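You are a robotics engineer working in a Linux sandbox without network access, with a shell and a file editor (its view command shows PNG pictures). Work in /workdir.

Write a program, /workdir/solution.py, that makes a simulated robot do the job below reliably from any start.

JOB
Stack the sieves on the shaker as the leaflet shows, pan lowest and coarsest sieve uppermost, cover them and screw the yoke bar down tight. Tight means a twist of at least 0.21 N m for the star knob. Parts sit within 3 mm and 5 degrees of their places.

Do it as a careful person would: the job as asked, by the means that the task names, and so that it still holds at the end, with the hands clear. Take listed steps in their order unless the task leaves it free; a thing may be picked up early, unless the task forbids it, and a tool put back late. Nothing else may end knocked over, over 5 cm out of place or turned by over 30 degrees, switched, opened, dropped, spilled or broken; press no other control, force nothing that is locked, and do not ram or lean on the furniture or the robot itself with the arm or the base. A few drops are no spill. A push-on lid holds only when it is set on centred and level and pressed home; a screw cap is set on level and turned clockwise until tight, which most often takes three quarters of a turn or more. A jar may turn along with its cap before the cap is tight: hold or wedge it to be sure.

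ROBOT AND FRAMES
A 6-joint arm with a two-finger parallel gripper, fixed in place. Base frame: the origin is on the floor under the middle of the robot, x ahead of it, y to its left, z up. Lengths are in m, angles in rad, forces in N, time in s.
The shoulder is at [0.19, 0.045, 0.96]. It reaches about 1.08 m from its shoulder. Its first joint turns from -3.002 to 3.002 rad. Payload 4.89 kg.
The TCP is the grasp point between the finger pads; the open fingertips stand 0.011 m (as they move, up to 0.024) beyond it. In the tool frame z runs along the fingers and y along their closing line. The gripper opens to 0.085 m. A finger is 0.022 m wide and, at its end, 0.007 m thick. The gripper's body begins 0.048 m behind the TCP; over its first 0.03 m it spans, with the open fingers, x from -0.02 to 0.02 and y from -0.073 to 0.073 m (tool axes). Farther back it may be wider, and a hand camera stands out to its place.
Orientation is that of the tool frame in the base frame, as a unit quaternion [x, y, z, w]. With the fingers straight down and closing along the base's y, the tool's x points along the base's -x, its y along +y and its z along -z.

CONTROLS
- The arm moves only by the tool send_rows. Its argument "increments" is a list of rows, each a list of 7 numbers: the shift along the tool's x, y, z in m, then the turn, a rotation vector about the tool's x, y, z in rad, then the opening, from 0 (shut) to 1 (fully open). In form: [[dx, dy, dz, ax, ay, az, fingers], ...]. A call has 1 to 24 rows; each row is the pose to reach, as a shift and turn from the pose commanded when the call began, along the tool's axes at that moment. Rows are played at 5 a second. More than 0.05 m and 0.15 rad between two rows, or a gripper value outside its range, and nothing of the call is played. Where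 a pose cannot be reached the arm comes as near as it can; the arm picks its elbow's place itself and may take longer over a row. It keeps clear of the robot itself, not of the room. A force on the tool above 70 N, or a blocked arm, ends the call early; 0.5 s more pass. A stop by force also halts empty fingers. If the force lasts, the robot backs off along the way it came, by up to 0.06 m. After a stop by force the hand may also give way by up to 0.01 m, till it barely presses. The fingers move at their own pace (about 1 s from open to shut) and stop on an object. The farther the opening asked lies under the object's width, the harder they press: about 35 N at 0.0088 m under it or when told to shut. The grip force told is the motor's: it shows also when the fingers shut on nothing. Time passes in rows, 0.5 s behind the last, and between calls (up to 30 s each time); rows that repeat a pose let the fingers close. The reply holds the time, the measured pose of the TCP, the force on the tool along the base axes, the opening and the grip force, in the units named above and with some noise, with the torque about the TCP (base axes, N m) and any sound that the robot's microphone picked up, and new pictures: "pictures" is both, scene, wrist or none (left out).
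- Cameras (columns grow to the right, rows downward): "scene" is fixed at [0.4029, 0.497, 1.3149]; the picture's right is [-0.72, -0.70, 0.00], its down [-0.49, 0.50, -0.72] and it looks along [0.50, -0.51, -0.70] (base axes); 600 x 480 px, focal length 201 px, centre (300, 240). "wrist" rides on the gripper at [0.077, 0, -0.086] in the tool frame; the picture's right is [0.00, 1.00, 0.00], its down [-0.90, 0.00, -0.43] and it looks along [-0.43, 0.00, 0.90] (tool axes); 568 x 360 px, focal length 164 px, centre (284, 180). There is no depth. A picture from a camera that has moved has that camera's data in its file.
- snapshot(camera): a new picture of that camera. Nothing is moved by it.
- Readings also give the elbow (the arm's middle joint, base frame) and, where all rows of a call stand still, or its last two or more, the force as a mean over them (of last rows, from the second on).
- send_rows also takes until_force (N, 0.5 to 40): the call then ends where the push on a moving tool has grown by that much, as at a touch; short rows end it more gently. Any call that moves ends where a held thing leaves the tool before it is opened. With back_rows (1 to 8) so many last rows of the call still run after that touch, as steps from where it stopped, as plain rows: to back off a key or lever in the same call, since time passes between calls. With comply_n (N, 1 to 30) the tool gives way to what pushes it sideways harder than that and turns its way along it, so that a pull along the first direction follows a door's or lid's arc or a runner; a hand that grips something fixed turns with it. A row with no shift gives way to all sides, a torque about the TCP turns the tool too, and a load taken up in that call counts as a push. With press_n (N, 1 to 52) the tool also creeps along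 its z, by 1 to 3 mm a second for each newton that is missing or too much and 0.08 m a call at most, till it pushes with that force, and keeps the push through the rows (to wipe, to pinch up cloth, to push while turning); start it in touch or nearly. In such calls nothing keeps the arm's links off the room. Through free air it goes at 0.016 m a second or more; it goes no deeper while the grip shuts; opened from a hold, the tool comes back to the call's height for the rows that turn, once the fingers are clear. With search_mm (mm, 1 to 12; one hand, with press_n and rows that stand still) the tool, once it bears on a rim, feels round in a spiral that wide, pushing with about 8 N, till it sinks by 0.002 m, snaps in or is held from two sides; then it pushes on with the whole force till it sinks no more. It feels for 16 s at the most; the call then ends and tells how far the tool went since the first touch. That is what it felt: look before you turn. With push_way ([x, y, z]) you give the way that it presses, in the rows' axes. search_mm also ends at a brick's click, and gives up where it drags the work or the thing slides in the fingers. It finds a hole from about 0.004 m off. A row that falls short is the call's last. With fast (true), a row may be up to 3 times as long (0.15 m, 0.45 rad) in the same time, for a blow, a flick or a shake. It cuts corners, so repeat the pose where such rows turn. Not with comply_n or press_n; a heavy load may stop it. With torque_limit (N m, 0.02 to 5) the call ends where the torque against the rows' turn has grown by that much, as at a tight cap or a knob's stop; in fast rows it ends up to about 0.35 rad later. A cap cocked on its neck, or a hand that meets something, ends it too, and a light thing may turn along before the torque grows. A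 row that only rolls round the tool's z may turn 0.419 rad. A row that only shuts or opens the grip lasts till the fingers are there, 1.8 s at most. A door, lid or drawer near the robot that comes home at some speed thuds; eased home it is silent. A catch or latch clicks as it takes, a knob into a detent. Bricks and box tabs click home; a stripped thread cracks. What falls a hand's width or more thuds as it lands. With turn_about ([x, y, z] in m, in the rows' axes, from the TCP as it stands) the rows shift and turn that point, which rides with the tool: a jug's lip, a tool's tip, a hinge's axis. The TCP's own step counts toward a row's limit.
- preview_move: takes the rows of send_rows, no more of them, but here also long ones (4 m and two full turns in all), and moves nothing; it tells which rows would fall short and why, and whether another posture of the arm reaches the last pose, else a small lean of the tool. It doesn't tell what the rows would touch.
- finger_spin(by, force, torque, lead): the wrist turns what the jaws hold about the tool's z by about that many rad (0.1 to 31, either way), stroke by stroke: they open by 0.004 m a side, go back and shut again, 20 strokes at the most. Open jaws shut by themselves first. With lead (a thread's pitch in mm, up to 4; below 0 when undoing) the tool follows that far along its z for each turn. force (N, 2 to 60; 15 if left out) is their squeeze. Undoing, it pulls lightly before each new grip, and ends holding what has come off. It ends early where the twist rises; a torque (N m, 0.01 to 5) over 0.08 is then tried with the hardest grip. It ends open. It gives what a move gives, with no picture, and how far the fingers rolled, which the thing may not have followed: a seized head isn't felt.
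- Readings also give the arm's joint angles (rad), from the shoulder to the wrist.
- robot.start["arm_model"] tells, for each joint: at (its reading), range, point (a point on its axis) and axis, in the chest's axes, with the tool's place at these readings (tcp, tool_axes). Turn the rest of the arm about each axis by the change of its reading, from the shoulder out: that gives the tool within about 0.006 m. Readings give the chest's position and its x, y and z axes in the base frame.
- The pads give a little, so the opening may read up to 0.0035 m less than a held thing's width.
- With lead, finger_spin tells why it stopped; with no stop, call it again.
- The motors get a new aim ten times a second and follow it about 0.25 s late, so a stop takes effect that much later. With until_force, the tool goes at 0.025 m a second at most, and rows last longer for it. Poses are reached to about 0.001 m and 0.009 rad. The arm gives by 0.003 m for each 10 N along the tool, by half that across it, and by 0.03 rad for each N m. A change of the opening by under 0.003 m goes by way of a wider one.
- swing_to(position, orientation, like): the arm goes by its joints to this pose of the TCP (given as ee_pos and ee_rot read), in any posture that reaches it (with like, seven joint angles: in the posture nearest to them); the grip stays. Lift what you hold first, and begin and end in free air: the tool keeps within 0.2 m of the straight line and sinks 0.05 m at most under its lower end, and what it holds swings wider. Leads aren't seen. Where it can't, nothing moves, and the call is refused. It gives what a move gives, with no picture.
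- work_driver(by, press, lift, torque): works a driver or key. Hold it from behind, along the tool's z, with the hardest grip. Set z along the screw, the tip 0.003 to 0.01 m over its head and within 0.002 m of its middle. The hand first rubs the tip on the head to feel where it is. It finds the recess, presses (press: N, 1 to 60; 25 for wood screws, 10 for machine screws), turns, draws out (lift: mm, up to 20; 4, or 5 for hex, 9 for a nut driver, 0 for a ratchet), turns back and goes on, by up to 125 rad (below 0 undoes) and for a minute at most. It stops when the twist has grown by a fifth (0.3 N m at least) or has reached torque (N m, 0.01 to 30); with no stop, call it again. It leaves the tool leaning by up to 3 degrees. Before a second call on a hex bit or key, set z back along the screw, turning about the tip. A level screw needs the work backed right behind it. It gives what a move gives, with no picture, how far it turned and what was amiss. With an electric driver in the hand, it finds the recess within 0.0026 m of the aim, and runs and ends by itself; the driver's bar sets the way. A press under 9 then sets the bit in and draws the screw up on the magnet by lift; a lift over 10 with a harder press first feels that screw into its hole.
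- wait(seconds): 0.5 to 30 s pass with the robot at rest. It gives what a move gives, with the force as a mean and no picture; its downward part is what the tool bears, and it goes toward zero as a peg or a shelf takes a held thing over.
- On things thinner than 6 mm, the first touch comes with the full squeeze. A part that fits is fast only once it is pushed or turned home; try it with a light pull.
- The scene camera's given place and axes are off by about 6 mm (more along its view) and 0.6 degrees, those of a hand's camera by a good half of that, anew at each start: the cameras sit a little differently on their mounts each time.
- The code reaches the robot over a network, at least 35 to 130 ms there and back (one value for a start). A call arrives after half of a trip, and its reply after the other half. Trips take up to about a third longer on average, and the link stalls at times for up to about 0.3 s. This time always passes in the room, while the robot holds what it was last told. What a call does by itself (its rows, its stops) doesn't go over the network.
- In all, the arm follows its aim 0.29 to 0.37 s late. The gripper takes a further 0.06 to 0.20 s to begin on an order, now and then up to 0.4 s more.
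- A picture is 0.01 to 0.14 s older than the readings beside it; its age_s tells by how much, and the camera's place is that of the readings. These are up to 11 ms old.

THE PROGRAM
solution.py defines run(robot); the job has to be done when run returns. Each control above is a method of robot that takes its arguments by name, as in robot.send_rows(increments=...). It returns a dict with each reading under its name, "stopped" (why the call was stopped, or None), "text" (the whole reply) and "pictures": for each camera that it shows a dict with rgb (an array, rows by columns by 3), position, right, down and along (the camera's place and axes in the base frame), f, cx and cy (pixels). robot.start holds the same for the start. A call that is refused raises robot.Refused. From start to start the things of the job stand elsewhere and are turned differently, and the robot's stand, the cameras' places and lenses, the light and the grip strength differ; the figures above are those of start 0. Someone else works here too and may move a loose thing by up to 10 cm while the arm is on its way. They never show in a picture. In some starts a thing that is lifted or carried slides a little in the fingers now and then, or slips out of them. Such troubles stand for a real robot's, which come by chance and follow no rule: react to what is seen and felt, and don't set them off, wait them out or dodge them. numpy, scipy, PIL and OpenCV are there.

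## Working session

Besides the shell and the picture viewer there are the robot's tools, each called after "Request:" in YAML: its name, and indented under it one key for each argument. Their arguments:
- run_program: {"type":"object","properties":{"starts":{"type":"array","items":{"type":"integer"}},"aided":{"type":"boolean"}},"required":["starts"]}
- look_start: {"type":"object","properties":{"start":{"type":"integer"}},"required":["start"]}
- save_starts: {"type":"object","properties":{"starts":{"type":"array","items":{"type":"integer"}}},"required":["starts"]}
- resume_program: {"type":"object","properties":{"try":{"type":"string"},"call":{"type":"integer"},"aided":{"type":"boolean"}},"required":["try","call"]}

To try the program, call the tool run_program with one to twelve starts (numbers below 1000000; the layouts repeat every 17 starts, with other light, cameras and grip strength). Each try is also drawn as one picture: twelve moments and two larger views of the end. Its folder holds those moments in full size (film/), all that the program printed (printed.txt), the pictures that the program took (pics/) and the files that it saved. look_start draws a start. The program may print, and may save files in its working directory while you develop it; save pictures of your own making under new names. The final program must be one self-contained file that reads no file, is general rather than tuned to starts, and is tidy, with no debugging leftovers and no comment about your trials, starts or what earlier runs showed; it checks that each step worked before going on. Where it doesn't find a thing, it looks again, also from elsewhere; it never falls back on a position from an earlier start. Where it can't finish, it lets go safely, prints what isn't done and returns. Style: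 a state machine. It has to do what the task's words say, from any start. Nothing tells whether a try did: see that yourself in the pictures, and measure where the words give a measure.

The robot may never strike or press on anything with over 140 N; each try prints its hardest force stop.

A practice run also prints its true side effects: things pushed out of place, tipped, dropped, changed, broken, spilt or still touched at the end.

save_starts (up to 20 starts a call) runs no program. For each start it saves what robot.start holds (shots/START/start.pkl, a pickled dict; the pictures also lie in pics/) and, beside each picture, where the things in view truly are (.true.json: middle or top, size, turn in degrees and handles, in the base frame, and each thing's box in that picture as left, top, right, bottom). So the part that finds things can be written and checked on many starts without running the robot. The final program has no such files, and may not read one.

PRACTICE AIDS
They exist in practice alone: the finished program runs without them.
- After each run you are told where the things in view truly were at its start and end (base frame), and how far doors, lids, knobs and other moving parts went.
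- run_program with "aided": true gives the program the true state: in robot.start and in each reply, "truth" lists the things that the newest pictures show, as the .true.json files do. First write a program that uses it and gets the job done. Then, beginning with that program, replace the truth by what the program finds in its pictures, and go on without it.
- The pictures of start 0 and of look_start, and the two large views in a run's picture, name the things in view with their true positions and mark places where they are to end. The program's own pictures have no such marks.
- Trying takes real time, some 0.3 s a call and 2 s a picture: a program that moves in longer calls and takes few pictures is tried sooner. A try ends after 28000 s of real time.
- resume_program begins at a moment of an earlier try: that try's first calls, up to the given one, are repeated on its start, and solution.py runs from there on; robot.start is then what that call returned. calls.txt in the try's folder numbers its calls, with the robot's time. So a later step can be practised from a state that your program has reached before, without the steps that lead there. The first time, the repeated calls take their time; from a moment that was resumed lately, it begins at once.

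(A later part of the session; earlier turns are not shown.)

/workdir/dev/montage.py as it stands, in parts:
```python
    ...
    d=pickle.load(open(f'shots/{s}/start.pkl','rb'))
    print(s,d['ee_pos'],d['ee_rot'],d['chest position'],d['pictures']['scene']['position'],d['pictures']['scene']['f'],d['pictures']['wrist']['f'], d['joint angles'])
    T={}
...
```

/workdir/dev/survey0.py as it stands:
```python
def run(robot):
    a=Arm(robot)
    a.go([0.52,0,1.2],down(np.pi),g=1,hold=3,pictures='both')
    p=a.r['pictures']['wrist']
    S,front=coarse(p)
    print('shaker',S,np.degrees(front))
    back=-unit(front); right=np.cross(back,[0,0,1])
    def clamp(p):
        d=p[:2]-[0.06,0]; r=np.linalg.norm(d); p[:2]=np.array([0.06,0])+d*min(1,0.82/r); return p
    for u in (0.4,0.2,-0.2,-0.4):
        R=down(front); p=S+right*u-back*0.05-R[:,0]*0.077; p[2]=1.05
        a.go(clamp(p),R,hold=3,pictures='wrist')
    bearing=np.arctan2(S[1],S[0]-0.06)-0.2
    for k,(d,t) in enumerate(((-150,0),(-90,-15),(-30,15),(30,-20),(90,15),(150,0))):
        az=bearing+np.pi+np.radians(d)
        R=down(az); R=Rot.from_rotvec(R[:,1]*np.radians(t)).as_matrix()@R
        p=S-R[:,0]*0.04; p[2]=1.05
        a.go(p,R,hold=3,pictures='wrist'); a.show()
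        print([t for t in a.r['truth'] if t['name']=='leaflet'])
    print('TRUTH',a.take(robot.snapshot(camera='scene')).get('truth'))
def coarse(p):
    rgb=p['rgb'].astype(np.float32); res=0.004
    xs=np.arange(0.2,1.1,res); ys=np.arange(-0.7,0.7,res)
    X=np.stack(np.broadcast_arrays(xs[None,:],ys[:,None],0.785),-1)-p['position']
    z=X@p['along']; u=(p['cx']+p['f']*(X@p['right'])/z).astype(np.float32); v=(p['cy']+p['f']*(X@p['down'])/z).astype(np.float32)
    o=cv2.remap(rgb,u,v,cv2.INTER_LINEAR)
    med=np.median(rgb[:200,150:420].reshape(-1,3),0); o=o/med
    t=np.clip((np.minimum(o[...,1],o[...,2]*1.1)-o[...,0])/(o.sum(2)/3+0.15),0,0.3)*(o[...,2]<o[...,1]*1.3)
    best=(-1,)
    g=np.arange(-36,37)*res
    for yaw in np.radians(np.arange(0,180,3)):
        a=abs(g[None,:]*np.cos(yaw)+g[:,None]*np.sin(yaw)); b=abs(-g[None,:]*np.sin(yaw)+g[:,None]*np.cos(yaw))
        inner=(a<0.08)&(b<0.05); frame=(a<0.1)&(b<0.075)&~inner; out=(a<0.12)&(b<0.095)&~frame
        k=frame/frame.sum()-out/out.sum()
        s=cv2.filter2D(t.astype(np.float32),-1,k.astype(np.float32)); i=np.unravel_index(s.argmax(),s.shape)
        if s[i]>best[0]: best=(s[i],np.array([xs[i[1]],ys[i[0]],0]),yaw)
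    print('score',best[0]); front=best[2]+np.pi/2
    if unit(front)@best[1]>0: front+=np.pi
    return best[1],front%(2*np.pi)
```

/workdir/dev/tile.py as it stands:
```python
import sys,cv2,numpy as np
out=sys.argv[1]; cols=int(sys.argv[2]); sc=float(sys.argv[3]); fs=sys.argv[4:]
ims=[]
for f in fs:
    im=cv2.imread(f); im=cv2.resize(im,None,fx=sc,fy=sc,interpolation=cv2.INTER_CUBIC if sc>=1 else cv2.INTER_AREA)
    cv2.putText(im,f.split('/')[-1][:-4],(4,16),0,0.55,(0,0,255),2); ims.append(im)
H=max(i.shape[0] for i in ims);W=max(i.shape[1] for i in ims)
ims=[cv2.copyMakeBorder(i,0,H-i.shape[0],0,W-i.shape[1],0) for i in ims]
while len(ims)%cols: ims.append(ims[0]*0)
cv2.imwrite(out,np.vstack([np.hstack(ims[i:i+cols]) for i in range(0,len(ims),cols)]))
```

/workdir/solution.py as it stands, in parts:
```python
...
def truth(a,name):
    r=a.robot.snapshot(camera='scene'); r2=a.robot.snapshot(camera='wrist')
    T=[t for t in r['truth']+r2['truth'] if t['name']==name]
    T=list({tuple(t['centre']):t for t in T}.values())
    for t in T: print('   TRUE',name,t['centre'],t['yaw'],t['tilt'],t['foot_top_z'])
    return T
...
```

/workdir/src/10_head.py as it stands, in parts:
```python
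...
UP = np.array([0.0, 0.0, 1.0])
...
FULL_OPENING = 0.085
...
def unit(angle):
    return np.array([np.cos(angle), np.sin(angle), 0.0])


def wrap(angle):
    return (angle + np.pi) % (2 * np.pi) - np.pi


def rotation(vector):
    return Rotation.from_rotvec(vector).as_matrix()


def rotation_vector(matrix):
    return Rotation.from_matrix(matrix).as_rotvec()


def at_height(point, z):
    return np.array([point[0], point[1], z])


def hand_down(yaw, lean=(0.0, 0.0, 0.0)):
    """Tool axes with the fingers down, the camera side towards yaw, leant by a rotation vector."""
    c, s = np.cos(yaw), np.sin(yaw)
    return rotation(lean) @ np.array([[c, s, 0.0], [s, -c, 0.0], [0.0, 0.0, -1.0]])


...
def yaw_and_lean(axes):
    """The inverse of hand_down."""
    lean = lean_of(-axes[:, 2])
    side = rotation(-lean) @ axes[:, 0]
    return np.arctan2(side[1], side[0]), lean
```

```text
[{'name': 'leaflet', 'centre': [0.834, 0.445, 0.873], 'size': [0.42, 0.193, 0.265], 'yaw': -45.0, 'tilt': 0, 'foot_top_z': [0.74, 1.005]}]
 t 22.9 p [0.6192 0.174  1.0501] err [-110.35    61.163    0.1  ] rot [-0.3393  0.0741 -2.6095] F [0.5, 0.2, 0.6] M [-0.01, -0.03, 0.0] op 0.0856 gf 0.0 
[{'name': 'leaflet', 'centre': [0.834, 0.445, 0.873], 'size': [0.42, 0.193, 0.265], 'yaw': -45.0, 'tilt': 0, 'foot_top_z': [0.74, 1.005]}]
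 t 23.9 p [0.62   0.175  1.0501] err [-108.4643   24.0553    0.1   ] rot [-0.4667 -0.1086  2.5758] F [0.0, 0.3, 0.5] M [-0.02, 0.0, -0.03] op 0.0856 gf 0.0 
[{'name': 'leaflet', 'centre': [0.834, 0.445, 0.873], 'size': [0.42, 0.193, 0.265], 'yaw': -45.0, 'tilt': 0, 'foot_top_z': [0.74, 1.005]}]
 t 24.8 p [0.6196 0.1764 1.0502] err [-76.2207   5.7634   0.2   ] rot [0.1826 0.2156 1.5583] F [0.2, 0.7, 0.2] M [0.0, -0.01, 0.0] op 0.0856 gf 0.0 
[{'name': 'leaflet', 'centre': [0.834, 0.445, 0.873], 'size': [0.42, 0.193, 0.265], 'yaw': -45.0, 'tilt': 0, 'foot_top_z': [0.74, 1.005]}]
 t 25.8 p [0.6195 0.1763 1.0502] err [-41.7665  24.461    0.2   ] rot [-0.0216 -0.0026  0.5229] F [-0.3, 0.7, -0.1] M [0.0, 0.02, -0.02] op 0.0856 gf 0.1 
[{'name': 'leaflet', 'centre': [0.834, 0.445, 0.873], 'size': [0.42, 0.193, 0.265], 'yaw': -45.0, 'tilt': 0, 'foot_top_z': [0.74, 1.005]}]
Traceback (most recent call last):
  File "solution.py", line 78, in run
    print('TRUTH',a.take(robot.snapshot(camera='scene')).get('truth'))
                  ~~~~~~^^^^^^^^^^^^^^^^^^^^^^^^^^^^^^^^
  File "solution.py", line 14, in take
    s.r=r; s.p=np.array(r['ee_pos']); s.R=Rot.from_quat(r['ee_rot']).as_matrix(); return r
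                        ~^^^^^^^^^^
KeyError: 'ee_pos'

start 8: the program crashed; ended at 25 s after 13 calls; force stops 0; side effects: none; picture: runs/009_start8/film.png
truly, at the start (base frame, m): catch pan middle [0.601, -0.056, 0.757], turned 32.0 degrees; dust sieve middle [0.509, 0.36, 0.757], turned 8.0 degrees; sand sieve middle [0.802, 0.047, 0.757], turned 95.0 degrees; grit sieve middle [0.209, 0.335, 0.757], turned -42.0 degrees; gravel sieve middle [0.951, -0.027, 0.757], turned 22.0 degrees; sieve cover middle [0.334, 0.269, 0.755], turned 116.0 degrees; yoke bar middle [0.805, -0.17, 0.748], turned -61.0 degrees; star knob middle [0.518, 0.026, 0.749], turned -57.0 degrees; star knob middle [0.396, 0.453, 0.749], turned -5.0 degrees
truly, at the end (base frame, m): catch pan middle [0.601, -0.056, 0.757], turned 32.0 degrees; dust sieve middle [0.509, 0.36, 0.757], turned 8.0 degrees; sand sieve middle [0.802, 0.047, 0.757], turned 95.0 degrees; grit sieve middle [0.209, 0.335, 0.757], turned -42.0 degrees; gravel sieve middle [0.951, -0.027, 0.757], turned 22.0 degrees; sieve cover middle [0.334, 0.269, 0.755], turned 116.0 degrees; yoke bar middle [0.805, -0.17, 0.748], turned -61.0 degrees; star knob middle [0.518, 0.026, 0.749], turned -57.0 degrees; star knob middle [0.396, 0.453, 0.749], turned -5.0 degrees; leaflet middle [0.83, 0.355, 0.873], turned -39.0 degrees
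score 0.19234584
shaker [0.56 0.14 0.  ] 225.0
 t 20.7 p [0.4826 0.1806 1.0501] err [-44.3101  63.0736   0.1   ] rot [-0.0058 -0.0018 -0.5686] F [0.6, 1.0, -0.1] M [-0.01, 0.01, -0.01] op 0.0853 gf 0.0 
[{'name': 'leaflet', 'centre': [0.83, 0.355, 0.873], 'size': [0.42, 0.193, 0.265], 'yaw': -39.0, 'tilt': 0, 'foot_top_z': [0.74, 1.005]}]
 t 21.6 p [0.4833 0.1817 1.0501] err [-79.5183  80.2341   0.1   ] rot [ 0.2051 -0.2017 -1.5965] F [-0.3, 0.2, -0.1] M [-0.01, 0.03, -0.01] op 0.0853 gf 0.1 
[{'name': 'leaflet', 'centre': [0.83, 0.355, 0.873], 'size': [0.42, 0.193, 0.265], 'yaw': -39.0, 'tilt': 0, 'foot_top_z': [0.74, 1.005]}]
 t 22.4 p [0.4833 0.1817 1.05  ] err [-111.4807   58.5263    0.    ] rot [-0.3589  0.0589 -2.636 ] F [-0.6, 0.2, 0.4] M [0.01, -0.05, 0.03] op 0.0853 gf 0.0 
[{'name': 'leaflet', 'centre': [0.83, 0.355, 0.873], 'size': [0.42, 0.193, 0.265], 'yaw': -39.0, 'tilt': 0, 'foot_top_z': [0.74, 1.005]}]
 t 23.3 p [0.4839 0.1826 1.0502] err [-107.1943   21.4818    0.2   ] rot [-0.444  -0.1287  2.55  ] F [0.0, 0.0, -0.4] M [0.02, -0.01, 0.01] op 0.0853 gf 0.1 
[{'name': 'leaflet', 'centre': [0.83, 0.355, 0.873], 'size': [0.42, 0.193, 0.265], 'yaw': -39.0, 'tilt': 0, 'foot_top_z': [0.74, 1.005]}]
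 t 24.3 p [0.483  0.1832 1.0502] err [-74.1817   4.6659   0.2   ] rot [0.1755 0.2255 1.5221] F [-0.2, -0.1, 0.3] M [0.0, 0.01, 0.03] op 0.0853 gf 0.0 
[{'name': 'leaflet', 'centre': [0.83, 0.355, 0.873], 'size': [0.42, 0.193, 0.265], 'yaw': -39.0, 'tilt': 0, 'foot_top_z': [0.74, 1.005]}]
 t 25.1 p [0.4835 0.1843 1.0499] err [-40.4924  26.8801  -0.1   ] rot [-0.0186  0.0001  0.4966] F [1.2, 0.3, 0.4] M [0.0, -0.01, 0.0] op 0.0853 gf 0.1 
[{'name': 'leaflet', 'centre': [0.83, 0.355, 0.873], 'size': [0.42, 0.193, 0.265], 'yaw': -39.0, 'tilt': 0, 'foot_top_z': [0.74, 1.005]}]
Traceback (most recent call last):
  File "solution.py", line 78, in run
    print('TRUTH',a.take(robot.snapshot(camera='scene')).get('truth'))
                  ~~~~~~^^^^^^^^^^^^^^^^^^^^^^^^^^^^^^^^
  File "solution.py", line 14, in take
    s.r=r; s.p=np.array(r['ee_pos']); s.R=Rot.from_quat(r['ee_rot']).as_matrix(); return r
                        ~^^^^^^^^^^
KeyError: 'ee_pos'

start 9: the program crashed; ended at 25 s after 13 calls; force stops 0; side effects: none; picture: runs/009_start9/film.png
truly, at the start (base frame, m): catch pan middle [0.574, 0.06, 0.757], turned 34.0 degrees; dust sieve middle [0.481, 0.43, 0.757], turned 60.0 degrees; sand sieve middle [0.764, 0.009, 0.757], turned 96.0 degrees; grit sieve middle [0.369, 0.558, 0.757], turned -111.0 degrees; gravel sieve middle [0.858, -0.117, 0.757], turned -68.0 degrees; sieve cover middle [0.387, 0.284, 0.755], turned -162.0 degrees; yoke bar middle [1.001, 0.045, 0.748], turned -93.0 degrees; star knob middle [0.589, 0.406, 0.749], turned 42.0 degrees; star knob middle [0.281, 0.326, 0.749], turned -152.0 degrees
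truly, at the end (base frame, m): catch pan middle [0.574, 0.06, 0.757], turned 34.0 degrees; dust sieve middle [0.481, 0.43, 0.757], turned 60.0 degrees; sand sieve middle [0.764, 0.009, 0.757], turned 96.0 degrees; grit sieve middle [0.369, 0.558, 0.757], turned -111.0 degrees; gravel sieve middle [0.858, -0.117, 0.757], turned -68.0 degrees; sieve cover middle [0.387, 0.284, 0.755], turned -162.0 degrees; yoke bar middle [1.001, 0.045, 0.748], turned -93.0 degrees; star knob middle [0.589, 0.406, 0.749], turned 42.0 degrees; star knob middle [0.281, 0.326, 0.749], turned -152.0 degrees; leaflet middle [0.844, 0.356, 0.873], turned -49.0 degrees
score 0.18741198
shaker [0.6   0.248 0.   ] 225.0
 t 19.8 p [0.5296 0.2789 1.0506] err [-41.2452  58.2861   0.6   ] rot [-0.0045  0.0004 -0.5458] F [0.4, 0.3, -0.3] M [0.0, 0.02, -0.02] op 0.0852 gf 0.1 
[{'name': 'leaflet', 'centre': [0.844, 0.356, 0.873], 'size': [0.42, 0.193, 0.265], 'yaw': -49.0, 'tilt': 0, 'foot_top_z': [0.74, 1.005]}]
 t 20.8 p [0.5297 0.2789 1.0506] err [-79.1282  68.5149   0.6   ] rot [ 0.2415 -0.1587 -1.5847] F [0.5, 0.5, -0.4] M [0.0, -0.03, 0.0] op 0.0852 gf 0.0 
[{'name': 'leaflet', 'centre': [0.844, 0.356, 0.873], 'size': [0.42, 0.193, 0.265], 'yaw': -49.0, 'tilt': 0, 'foot_top_z': [0.74, 1.005]}]
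 t 21.7 p [0.5297 0.28   1.0508] err [-107.2896   43.162     0.8   ] rot [-0.3605 -0.0017 -2.6154] F [0.4, -0.6, 0.5] M [0.04, -0.02, 0.01] op 0.0852 gf 0.1 
[{'name': 'leaflet', 'centre': [0.844, 0.356, 0.873], 'size': [0.42, 0.193, 0.265], 'yaw': -49.0, 'tilt': 0, 'foot_top_z': [0.74, 1.005]}]
 t 22.8 p [0.53   0.2808 1.0509] err [-97.3966   7.0655   0.9   ] rot [-0.4193 -0.203   2.5703] F [0.1, 0.5, 0.1] M [-0.01, 0.0, 0.02] op 0.0852 gf 0.1 
[{'name': 'leaflet', 'centre': [0.844, 0.356, 0.873], 'size': [0.42, 0.193, 0.265], 'yaw': -49.0, 'tilt': 0, 'foot_top_z': [0.74, 1.005]}]
 t 23.7 p [0.53   0.281  1.0508] err [-61.1718  -4.6149   0.8   ] rot [0.1457 0.2552 1.5433] F [0.0, 0.3, -0.8] M [0.02, -0.02, -0.02] op 0.0852 gf 0.1 
[{'name': 'leaflet', 'centre': [0.844, 0.356, 0.873], 'size': [0.42, 0.193, 0.265], 'yaw': -49.0, 'tilt': 0, 'foot_top_z': [0.74, 1.005]}]
 t 24.6 p [0.529  0.2821 1.0507] err [-32.7056  22.5442   0.7   ] rot [-0.0117  0.0038  0.5075] F [-0.6, -0.6, -0.1] M [-0.04, -0.02, -0.02] op 0.0852 gf 0.0 
[{'name': 'leaflet', 'centre': [0.844, 0.356, 0.873], 'size': [0.42, 0.193, 0.265], 'yaw': -49.0, 'tilt': 0, 'foot_top_z': [0.74, 1.005]}]
Traceback (most recent call last):
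  File "solution.py", line 78, in run
    print('TRUTH',a.take(robot.snapshot(camera='scene')).get('truth'))
                  ~~~~~~^^^^^^^^^^^^^^^^^^^^^^^^^^^^^^^^
  File "solution.py", line 14, in take
    s.r=r; s.p=np.array(r['ee_pos']); s.R=Rot.from_quat(r['ee_rot']).as_matrix(); return r
                        ~^^^^^^^^^^
KeyError: 'ee_pos'

start 10: the program crashed; ended at 25 s after 13 calls; force stops 0; side effects: none; picture: runs/009_start10/film.png
truly, at the start (base frame, m): catch pan middle [1.045, -0.116, 0.757], turned -109.0 degrees; dust sieve middle [0.675, 0.534, 0.757], turned -56.0 degrees; sand sieve middle [0.585, 0.064, 0.757], turned 9.0 degrees; grit sieve middle [0.457, 0.409, 0.757], turned -139.0 degrees; gravel sieve middle [0.768, -0.031, 0.757], turned 70.0 degrees; sieve cover middle [0.503, 0.259, 0.755], turned 91.0 degrees; yoke bar middle [0.943, 0.062, 0.748], turned 147.0 degrees; star knob middle [0.712, 0.368, 0.749], turned -21.0 degrees; star knob middle [0.537, 0.492, 0.749], turned 18.0 degrees
truly, at the end (base frame, m): catch pan middle [1.045, -0.116, 0.757], turned -109.0 degrees; dust sieve middle [0.675, 0.534, 0.757], turned -56.0 degrees; sand sieve middle [0.585, 0.064, 0.757], turned 9.0 degrees; grit sieve middle [0.457, 0.409, 0.757], turned -139.0 degrees; gravel sieve middle [0.768, -0.031, 0.757], turned 70.0 degrees; sieve cover middle [0.503, 0.259, 0.755], turned 91.0 degrees; yoke bar middle [0.943, 0.062, 0.748], turned 147.0 degrees; star knob middle [0.712, 0.368, 0.749], turned -21.0 degrees; star knob middle [0.537, 0.492, 0.749], turned 18.0 degrees; leaflet middle [0.939, 0.371, 0.873], turned -53.0 degrees
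score 0.17552024
shaker [0.74  0.168 0.   ] 225.0
 t 19.9 p [0.6652 0.205  1.0492] err [-41.0338  58.4439  -0.8   ] rot [-0.007   0.0022 -0.5298] F [0.2, 0.0, -0.1] M [-0.01, -0.01, -0.01] op 0.0853 gf 0.1 
[{'name': 'leaflet', 'centre': [0.939, 0.371, 0.873], 'size': [0.42, 0.193, 0.265], 'yaw': -53.0, 'tilt': 0, 'foot_top_z': [0.74, 1.005]}]
 t 20.9 p [0.6654 0.2061 1.049 ] err [-76.2303  76.7026  -1.    ] rot [ 0.2058 -0.1992 -1.5667] F [0.6, -0.2, -0.3] M [-0.05, -0.02, -0.02] op 0.0853 gf 0.0 
[{'name': 'leaflet', 'centre': [0.939, 0.371, 0.873], 'size': [0.42, 0.193, 0.265], 'yaw': -53.0, 'tilt': 0, 'foot_top_z': [0.74, 1.005]}]
 t 21.8 p [0.6653 0.2068 1.0493] err [-108.946    56.6894   -0.7   ] rot [-0.3427  0.0692 -2.606 ] F [0.1, 1.0, 0.9] M [-0.02, 0.0, 0.0] op 0.0853 gf 0.0 
[{'name': 'leaflet', 'centre': [0.939, 0.371, 0.873], 'size': [0.42, 0.193, 0.265], 'yaw': -53.0, 'tilt': 0, 'foot_top_z': [0.74, 1.005]}]
 t 22.8 p [0.666  0.2079 1.0492] err [-105.7299   19.7493   -0.8   ] rot [-0.459  -0.1224  2.5895] F [0.1, 0.3, -0.3] M [-0.05, 0.01, -0.01] op 0.0853 gf 0.0 
[{'name': 'leaflet', 'centre': [0.939, 0.371, 0.873], 'size': [0.42, 0.193, 0.265], 'yaw': -53.0, 'tilt': 0, 'foot_top_z': [0.74, 1.005]}]
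 t 23.7 p [0.6662 0.2089 1.0493] err [-72.1697   2.2974  -0.7   ] rot [0.182  0.225  1.5628] F [-0.7, -0.1, -0.3] M [0.01, 0.02, 0.0] op 0.0853 gf 0.1 
[{'name': 'leaflet', 'centre': [0.939, 0.371, 0.873], 'size': [0.42, 0.193, 0.265], 'yaw': -53.0, 'tilt': 0, 'foot_top_z': [0.74, 1.005]}]
 t 24.6 p [0.6663 0.2088 1.0494] err [-38.2459  22.2795  -0.6   ] rot [-0.0162  0.0019  0.5274] F [-0.4, -1.0, 0.6] M [0.03, -0.01, -0.01] op 0.0853 gf 0.0 
[{'name': 'leaflet', 'centre': [0.939, 0.371, 0.873], 'size': [0.42, 0.193, 0.265], 'yaw': -53.0, 'tilt': 0, 'foot_top_z': [0.74, 1.005]}]
Traceback (most recent call last):
  File "solution.py", line 78, in run
    print('TRUTH',a.take(robot.snapshot(camera='scene')).get('truth'))
                  ~~~~~~^^^^^^^^^^^^^^^^^^^^^^^^^^^^^^^^
  File "solution.py", line 14, in take
    s.r=r; s.p=np.array(r['ee_pos']); s.R=Rot.from_quat(r['ee_rot']).as_matrix(); return r
                        ~^^^^^^^^^^
KeyError: 'ee_pos'

start 11: the program crashed; ended at 27 s after 13 calls; force stops 0; side effects: none; picture: runs/009_start11/film.png
truly, at the start (base frame, m): catch pan middle [0.896, -0.215, 0.757], turned 89.0 degrees; dust sieve middle [0.586, 0.403, 0.757], turned 17.0 degrees; sand sieve middle [0.891, 0.147, 0.757], turned 24.0 degrees; grit sieve middle [0.371, 0.403, 0.757], turned -130.0 degrees; gravel sieve middle [0.59, 0.015, 0.757], turned -147.0 degrees; sieve cover middle [0.478, 0.297, 0.755], turned -120.0 degrees; yoke bar middle [0.866, -0.071, 0.748], turned -155.0 degrees; star knob middle [0.79, 0.291, 0.749], turned -160.0 degrees; star knob middle [0.487, 0.533, 0.749], turned -166.0 degrees
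truly, at the end (base frame, m): catch pan middle [0.896, -0.215, 0.757], turned 89.0 degrees; dust sieve middle [0.586, 0.403, 0.757], turned 17.0 degrees; sand sieve middle [0.891, 0.147, 0.757], turned 24.0 degrees; grit sieve middle [0.371, 0.403, 0.757], turned -130.0 degrees; gravel sieve middle [0.59, 0.015, 0.757], turned -147.0 degrees; sieve cover middle [0.478, 0.297, 0.755], turned -120.0 degrees; yoke bar middle [0.866, -0.071, 0.748], turned -155.0 degrees; star knob middle [0.79, 0.291, 0.749], turned -160.0 degrees; star knob middle [0.487, 0.533, 0.749], turned -166.0 degrees
score 0.1828985
shaker [0.664 0.168 0.   ] 225.0
 t 21.4 p [0.589  0.2059 1.0501] err [-41.8715  60.3166   0.1   ] rot [-0.0046 -0.0056 -0.5389] F [-0.1, -1.1, -1.2] M [0.02, -0.03, 0.02] op 0.0851 gf 0.0 
[]
 t 22.5 p [0.589  0.2059 1.0501] err [-77.752   76.4389   0.1   ] rot [ 0.2078 -0.1975 -1.5752] F [0.6, -0.1, -0.6] M [0.01, 0.01, 0.02] op 0.0851 gf 0.1 
[]
 t 23.5 p [0.59   0.2065 1.0504] err [-108.7517   55.3861    0.4   ] rot [-0.357   0.0581 -2.6143] F [0.3, 0.0, 0.1] M [0.02, -0.02, 0.0] op 0.0851 gf 0.0 
[]
 t 24.5 p [0.5892 0.2071 1.0504] err [-105.9306   18.0353    0.4   ] rot [-0.4442 -0.136   2.571 ] F [-0.7, 0.1, -0.3] M [-0.03, -0.02, 0.0] op 0.0851 gf 0.2 
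[]
 t 25.6 p [0.5898 0.2081 1.0505] err [-71.448    1.5611   0.5   ] rot [0.1733 0.2289 1.5517] F [0.4, -0.3, 0.0] M [0.01, 0.06, 0.02] op 0.0851 gf 0.1 
[]
 t 26.6 p [0.5897 0.2081 1.0505] err [-38.3224  22.6182   0.5   ] rot [-0.0187  0.0001  0.5163] F [-0.2, 0.0, 0.2] M [-0.01, 0.02, 0.03] op 0.0851 gf 0.1 
[]
Traceback (most recent call last):
  File "solution.py", line 78, in run
    print('TRUTH',a.take(robot.snapshot(camera='scene')).get('truth'))
                  ~~~~~~^^^^^^^^^^^^^^^^^^^^^^^^^^^^^^^^
  File "solution.py", line 14, in take
    s.r=r; s.p=np.array(r['ee_pos']); s.R=Rot.from_quat(r['ee_rot']).as_matrix(); return r
                        ~^^^^^^^^^^
KeyError: 'ee_pos'

start 12: the program crashed; ended at 24 s after 13 calls; force stops 0; side effects: none; picture: runs/009_start12/film.png
truly, at the start (base frame, m): catch pan middle [0.849, -0.281, 0.757], turned -156.0 degrees; dust sieve middle [0.572, -0.018, 0.757], turned -74.0 degrees; sand sieve middle [0.872, -0.046, 0.757], turned -75.0 degrees; grit sieve middle [0.434, 0.403, 0.757], turned -30.0 degrees; gravel sieve middle [0.741, -0.154, 0.757], turned 133.0 degrees; sieve cover middle [0.413, 0.2, 0.755], turned 145.0 degrees; yoke bar middle [0.944, -0.176, 0.748], turned 174.0 degrees; star knob middle [0.499, 0.325, 0.749], turned 10.0 degrees; star knob middle [0.642, 0.303, 0.749], turned -175.0 degrees
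truly, at the end (base frame, m): catch pan middle [0.849, -0.281, 0.757], turned -156.0 degrees; dust sieve middle [0.572, -0.018, 0.757], turned -74.0 degrees; sand sieve middle [0.872, -0.046, 0.757], turned -75.0 degrees; grit sieve middle [0.434, 0.403, 0.757], turned -30.0 degrees; gravel sieve middle [0.741, -0.154, 0.757], turned 133.0 degrees; sieve cover middle [0.413, 0.2, 0.755], turned 145.0 degrees; yoke bar middle [0.944, -0.176, 0.748], turned 174.0 degrees; star knob middle [0.499, 0.325, 0.749], turned 10.0 degrees; star knob middle [0.642, 0.303, 0.749], turned -175.0 degrees
score 0.19284226
shaker [0.66  0.104 0.   ] 225.0
 t 19.4 p [0.5823 0.1473 1.0505] err [-42.5056  62.3093   0.5   ] rot [-0.0074 -0.0039 -0.5492] F [0.2, -0.3, 0.5] M [0.0, 0.03, 0.02] op 0.0853 gf 0.2 
[]
 t 20.4 p [0.582  0.1484 1.0507] err [-76.9039  83.0215   0.7   ] rot [ 0.1927 -0.2223 -1.5852] F [0.8, 0.4, -0.7] M [-0.02, -0.04, 0.0] op 0.0853 gf 0.1 
[]
 t 21.3 p [0.582  0.1484 1.0507] err [-110.8992   64.66      0.7   ] rot [-0.3404  0.0937 -2.6173] F [0.5, 0.6, -0.7] M [0.03, 0.03, 0.01] op 0.0853 gf 0.0 
[]
 t 22.2 p [0.5826 0.1494 1.0504] err [-110.472    27.5371    0.4   ] rot [-0.4581 -0.0827  2.5696] F [-0.5, -0.1, -0.1] M [-0.01, 0.0, 0.01] op 0.0853 gf 0.2 
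[]
 t 23.2 p [0.5827 0.1495 1.0505] err [-78.3961   6.8785   0.5   ] rot [0.1924 0.2114 1.5409] F [-0.2, 0.0, 1.4] M [0.02, 0.0, -0.01] op 0.0853 gf 0.1 
[]
 t 24.1 p [0.5831 0.1504 1.0507] err [-42.8403  25.4253   0.7   ] rot [-0.0225  0.0022  0.506 ] F [0.1, 0.0, 0.2] M [0.0, -0.01, -0.01] op 0.0853 gf 0.0 
[]
Traceback (most recent call last):
  File "solution.py", line 78, in run
    print('TRUTH',a.take(robot.snapshot(camera='scene')).get('truth'))
                  ~~~~~~^^^^^^^^^^^^^^^^^^^^^^^^^^^^^^^^
  File "solution.py", line 14, in take
    s.r=r; s.p=np.array(r['ee_pos']); s.R=Rot.from_quat(r['ee_rot']).as_matrix(); return r
                        ~^^^^^^^^^^
KeyError: 'ee_pos'
```

```bash
cd /workdir
cat > src/20_arm.py <<'E'
class Kinematics:
    """Where the links lie for a tool pose, with the elbow up and the wrist pointing outwards."""

    def __init__(self, start):
        model = start["arm_model"]
        chest = np.array(start["chest axes"])
        points = np.array(model["point"]) @ chest + start["chest position"]
        axes = np.array(model["axis"]) @ chest
        tcp = np.array(model["tcp"]) @ chest + start["chest position"]
        side = axes[1]

        def span(a, b):
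            return np.linalg.norm(np.cross(b - a, side))

        wrist = points[5] + axes[5] * ((tcp - points[5]) @ axes[5])
        self.base = at_height(points[0], points[1][2])
        self.upper_arm = span(points[1], points[3])
        self.forearm = span(points[3], points[4])
        self.wrist_link = span(points[4], wrist)
        self.wrist_offset = (wrist - self.base) @ side
        self.forearm_offset = (points[4] - self.base) @ side
        self.tool_length = np.linalg.norm(tcp - wrist)
        self.roll_limit = model["range"][6][1]

    def heading(self, wrist):
        offset = wrist - self.base
        radius = np.maximum(np.hypot(offset[..., 0], offset[..., 1]), self.wrist_offset + 1e-6)
        return np.arctan2(offset[..., 1], offset[..., 0]) - np.arcsin(self.wrist_offset / radius)

    def middle_yaw(self, place, axes):
        """The yaw at which the last joint is in the middle of its range."""
        return self.heading(place - self.tool_length * axes[:, 2]) + np.pi

    def solve(self, places, axes):
        """Link points from the wrist to the elbow, reach to spare and roll of the last joint."""
        along = axes[:, :, 2]
        wrist = places - self.tool_length * along
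        heading = self.heading(wrist)
        ahead = np.stack([np.cos(heading), np.sin(heading), 0 * heading], axis=1)
        side = np.cross(UP, ahead)
        outward = np.cross(along, side)
        outward /= np.linalg.norm(outward, axis=1, keepdims=True)
        knuckle = wrist - self.wrist_link * outward
        end = knuckle - (self.wrist_offset - self.forearm_offset) * side
        radial, rise = np.sum((end - self.base) * ahead, axis=1), end[:, 2] - self.base[2]
        reach = np.hypot(radial, rise)
        cosine = (self.upper_arm ** 2 + reach ** 2 - self.forearm ** 2) / (2 * self.upper_arm * reach)
        pitch = np.arctan2(rise, radial) + np.arccos(np.clip(cosine, -1, 1))
        elbow = self.base + self.forearm_offset * side + self.upper_arm * (
            ahead * np.cos(pitch)[:, None] + UP * np.sin(pitch)[:, None])
        roll = np.arctan2(np.sum(outward * axes[:, :, 1], axis=1), -np.sum(outward * axes[:, :, 0], axis=1))
        spare = np.minimum(self.upper_arm + self.forearm - reach, radial - 0.08)
        return (wrist, knuckle, end, elbow), spare, roll

    def reachable(self, places, axes, reach_margin=0.008, roll_margin=0.12):
        _, spare, roll = self.solve(places, axes)
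        return (spare > reach_margin) & (np.abs(roll) < self.roll_limit - roll_margin)

    def between(self, start, goal, step=0.04, turn=0.13):
        """Poses along the straight way from start to goal; the wrist keeps inside its range."""
        ends = []
        for place, axes in (start, goal):
            yaw, lean = yaw_and_lean(axes)
            middle = self.middle_yaw(place, axes)
            ends.append((middle + wrap(yaw - middle), lean))
        (yaw0, lean0), (yaw1, lean1) = ends
        shift = goal[0] - start[0]
        rows = max(np.linalg.norm(shift) / step, np.hypot(yaw1 - yaw0, np.linalg.norm(lean1 - lean0)) / turn)
        speeds = np.ones(max(1, int(np.ceil(rows))))
        if rows > 1.5:
            speeds = np.r_[0.4, speeds, 0.5, 0.2]
        share = np.cumsum(speeds) / speeds.sum()
        leans = rotation(lean0 + np.outer(share, lean1 - lean0))
        yaws = rotation(np.outer(yaw0 + share * (yaw1 - yaw0), UP))
        return start[0] + np.outer(share, shift), leans @ yaws @ hand_down(0.0)


class Arm:
    """Sends rows, and keeps track of the commanded and the measured pose."""

    MAX_ROWS = 22

    def __init__(self, robot):
        self.robot = robot
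        self.kinematics = Kinematics(robot.start)
        self.fingers = min(1.0, robot.start["opening"] / FULL_OPENING)
        self.absorb(robot.start)
        self.aim_at_measured()

    def absorb(self, reading):
        self.reading = reading
        self.place = np.array(reading["ee_pos"])
        self.axes = Rotation.from_quat(reading["ee_rot"]).as_matrix()
        self.opening = reading["opening"]
        self.stopped = reading["stopped"]

    def aim_at_measured(self):
        self.aim, self.aim_axes = self.place.copy(), self.axes.copy()

    @property
    def pose(self):
        return self.aim, self.aim_axes

    def follow(self, places, axes, rest=0, **options):
        """Play the poses; False if the arm was stopped or fell short."""
        for first in range(0, len(places), self.MAX_ROWS):
            chunk = slice(first, first + self.MAX_ROWS)
            shifts = (places[chunk] - self.aim) @ self.aim_axes
            turns = rotation_vector(self.aim_axes.T @ axes[chunk])
            rows = [[*map(float, shift), *map(float, turn), self.fingers] for shift, turn in zip(shifts, turns)]
            if first + self.MAX_ROWS >= len(places):
                rows += [rows[-1]] * min(rest, 24 - len(rows))
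            self.absorb(self.robot.send_rows(increments=rows, **options))
            self.aim, self.aim_axes = places[chunk][-1].copy(), axes[chunk][-1].copy()
            astray = (np.linalg.norm(self.place - self.aim) > 0.02 or "out of reach" in self.reading["text"]
                      or np.linalg.norm(rotation_vector(self.axes @ self.aim_axes.T)) > 0.08)
            if self.stopped or astray:
                self.aim_at_measured()
                return False
        return True

    def move(self, place, axes=None, step=0.04, rest=1, **options):
        goal = (np.asarray(place, float), self.aim_axes if axes is None else axes)
        return self.follow(*self.kinematics.between(self.pose, goal, step), rest=rest, **options)

    def shift(self, offset, **options):
        return self.move(self.aim + offset, **options)

    def set_opening(self, width):
        self.fingers = float(np.clip(width / FULL_OPENING, 0.0, 1.0))
        return self.shift(np.zeros(3), rest=2)

    def rest(self, seconds=0.5):
        self.absorb(self.robot.wait(seconds=seconds))

    def picture(self):
        return self.robot.snapshot(camera="wrist")["pictures"]["wrist"]


E
cat > dev/hooks.py <<'E'


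# ---------------- dev only: recording ----------------
import pickle as _pickle, time as _time
class Recorder:
    def __init__(s, robot):
        s.r = robot; s.start = robot.start; s.Refused = robot.Refused; s.log = []; s.n = 0
        s.last = robot.start; s.truth = {}; s.note = open('dev_log.txt', 'w')
        s.keep('start', {}, robot.start)
    def keep(s, name, kw, r):
        if 'ee_pos' in r: s.last = r
        s.log.append(dict(n=s.n, call=name, tag=TAG[0], kw={k: v for k, v in kw.items() if k != 'increments'}, reply=r if r.get('pictures') else {k: v for k, v in r.items()}, last={k: v for k, v in s.last.items() if k not in ('pictures', 'truth')}))
        for t in r.get('truth') or []: s.truth.setdefault(t['name'], []).append((s.n, t))
    def __getattr__(s, name):
        def f(**kw):
            r = getattr(s.r, name)(**kw); s.n += 1; s.keep(name, kw, r); return r
        return f
    def save(s):
        _pickle.dump(s.log, open('dev_log.pkl', 'wb')); s.note.close()
TAG = ['']
E
cat > dev/survey1.py <<'E'
def run(robot):
    rec=Recorder(robot)
    try: survey(rec)
    finally: rec.save()
def survey(robot):
    a=Arm(robot); K=a.kinematics
    a.move([0.52,0,1.2],hand_down(np.pi),rest=2)
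    S,front=coarse(a.picture())
    back=-unit(front); right=np.cross(back,[0,0,1])
    def clamp(p,R):
        while not K.reachable(p[None],R[None],0.02)[0]:
            d=p-K.base; d[2]=0; p=p-d/np.linalg.norm(d)*0.01
        return p
    for u in (0.4,0.2,-0.2,-0.4):
        R=hand_down(front); p=S+right*u-back*0.03-R[:,0]*0.077; p[2]=1.05
        assert a.move(clamp(p,R),R,rest=2); a.picture()
    mid=K.middle_yaw(at_height(S,1.05),hand_down(0))
    for k,(d,t) in enumerate(((150,0),(90,-15),(30,15),(-30,-20),(-90,15),(-150,0))):
        az=mid+np.radians(d)
        R=hand_down(az,hand_down(az)[:,1]*np.radians(t))
        p=S-unit(az)*0.04; p[2]=1.05
        assert a.move(clamp(p,R),R,rest=2); a.picture()
    q=K.solve(a.place[None],a.axes[None]); robot.note.write(f"{q[2]} {a.reading['joint angles']} {q[0][3]} {a.reading['elbow']} {K.__dict__}")
E
sed -n '/^def coarse/,$p' dev/survey0.py | sed "s/print('score',best\[0\]); //" >> dev/survey1.py
cat src/10_head.py src/20_arm.py dev/hooks.py dev/survey1.py > solution.py
```

```text
(no output)
```

Request:
run_program:
  starts: [16]
  aided: true

```text
start 16: the program ran to its end; ended at 42 s after 22 calls; force stops 0; side effects: none; picture: runs/010_start16/film.png
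truly, at the start (base frame, m): catch pan middle [0.393, -0.583, 0.757], turned 178.0 degrees; dust sieve middle [0.535, -0.072, 0.757], turned -90.0 degrees; sand sieve middle [0.661, -0.492, 0.757], turned 29.0 degrees; grit sieve middle [0.425, 0.121, 0.757], turned -114.0 degrees; gravel sieve middle [0.368, -0.417, 0.757], turned -21.0 degrees; sieve cover middle [0.389, -0.234, 0.755], turned 131.0 degrees; yoke bar middle [0.506, -0.595, 0.748], turned -70.0 degrees; star knob middle [0.686, 0.014, 0.749], turned -122.0 degrees; star knob middle [0.692, -0.274, 0.749], turned 81.0 degrees
truly, at the end (base frame, m): catch pan middle [0.393, -0.583, 0.757], turned 178.0 degrees; dust sieve middle [0.535, -0.072, 0.757], turned -90.0 degrees; sand sieve middle [0.661, -0.492, 0.757], turned 29.0 degrees; grit sieve middle [0.425, 0.121, 0.757], turned -114.0 degrees; gravel sieve middle [0.368, -0.417, 0.757], turned -21.0 degrees; sieve cover middle [0.389, -0.234, 0.755], turned 131.0 degrees; yoke bar middle [0.506, -0.595, 0.748], turned -70.0 degrees; star knob middle [0.686, 0.014, 0.749], turned -122.0 degrees; star knob middle [0.692, -0.274, 0.749], turned 81.0 degrees; leaflet middle [0.867, -0.399, 0.873], turned -89.0 degrees
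```

```bash
cd /workdir; ls -la runs/010_start16; cat runs/010_start16/dev_log.txt; F=(runs/010_start16/pics/*wrist.png); python3 dev/tile.py viz/a.png 4 0.7 ${F[@]}; df -h . | tail -1
```

```text
total 9292
drwxr-xr-x  4 agent agent    4096 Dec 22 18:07 .
drwxr-xr-x 22 agent agent    4096 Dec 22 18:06 ..
-rw-r--r--  1 agent agent     416 Jan  1  1970 calls.txt
-rw-r--r--  1 agent agent 8286480 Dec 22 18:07 dev_log.pkl
-rw-r--r--  1 agent agent     476 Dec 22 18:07 dev_log.txt
drwxr-xr-x  2 agent agent    4096 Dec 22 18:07 film
-rw-r--r--  1 agent agent 1185803 Jan  1  1970 film.png
drwxr-xr-x  2 agent agent    4096 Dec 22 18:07 pics
-rw-r--r--  1 agent agent       0 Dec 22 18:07 printed.txt
-rw-r--r--  1 agent agent   11483 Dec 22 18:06 solution.py
[2.57861185] [-0.826, 0.072, 0.0, 1.735, 1.808, 1.571, 2.578] [[ 0.08605033 -0.01815852  1.38386237]] [0.0867, -0.0174, 1.3842] {'base': array([0.0598, 0.    , 0.96  ]), 'upper_arm': np.float64(0.42500506716746844), 'forearm': np.float64(0.391961893677586), 'wrist_link': np.float64(0.10001334090833579), 'wrist_offset': np.float64(0.13402608000000005), 'forearm_offset': np.float64(0.006986580000000007), 'tool_length': np.float64(0.24209001115022769), 'roll_limit': 3.05433}/dev/vda        252G  1.6G   80G   2% /
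```

View /workdir/viz/a.png

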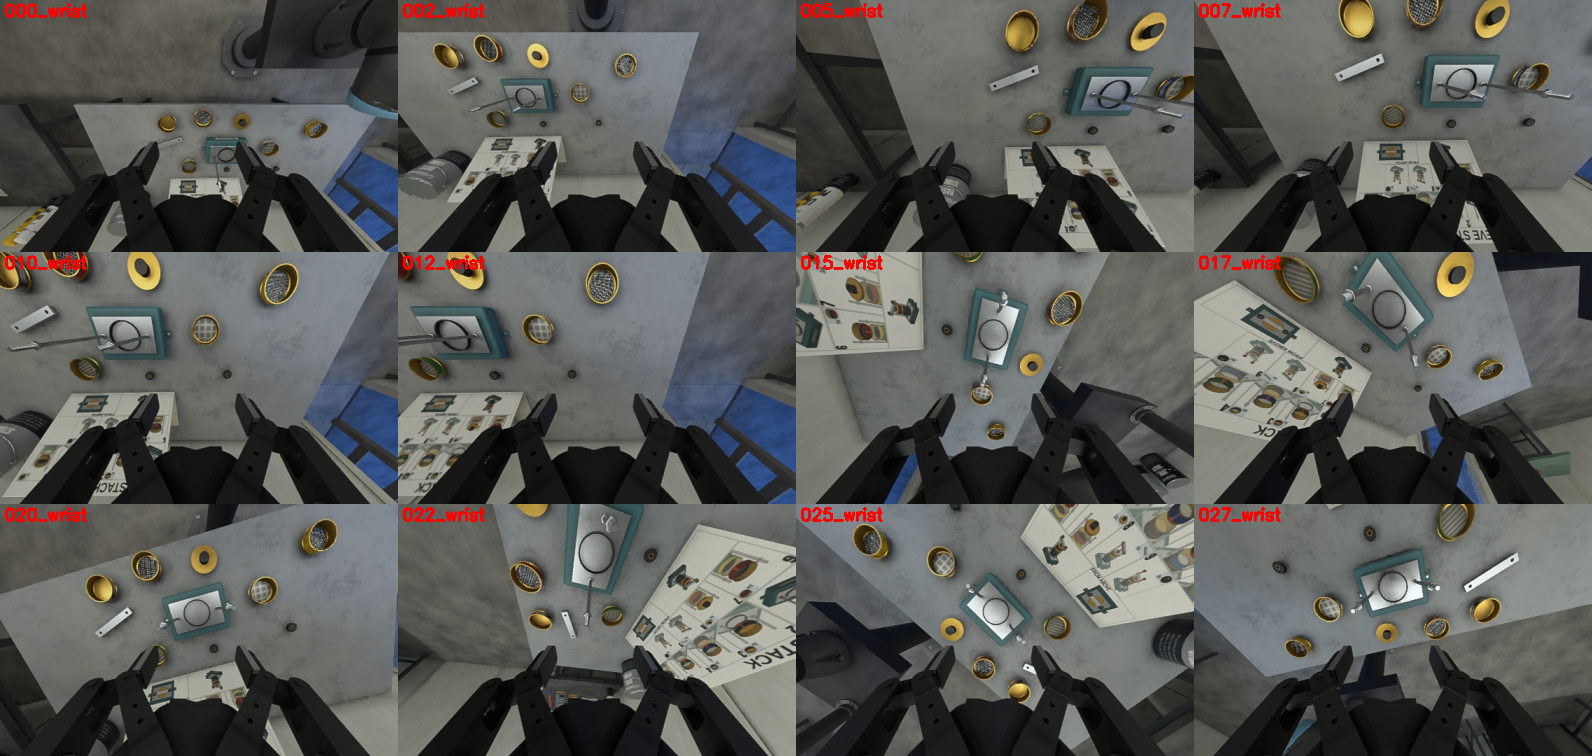

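```bash
cd /workdir; sed -i 's/back\*0.03-R/back*0.10-R/' dev/survey1.py; cat src/10_head.py src/20_arm.py dev/hooks.py dev/survey1.py > solution.py
```

```text
(no output)
```

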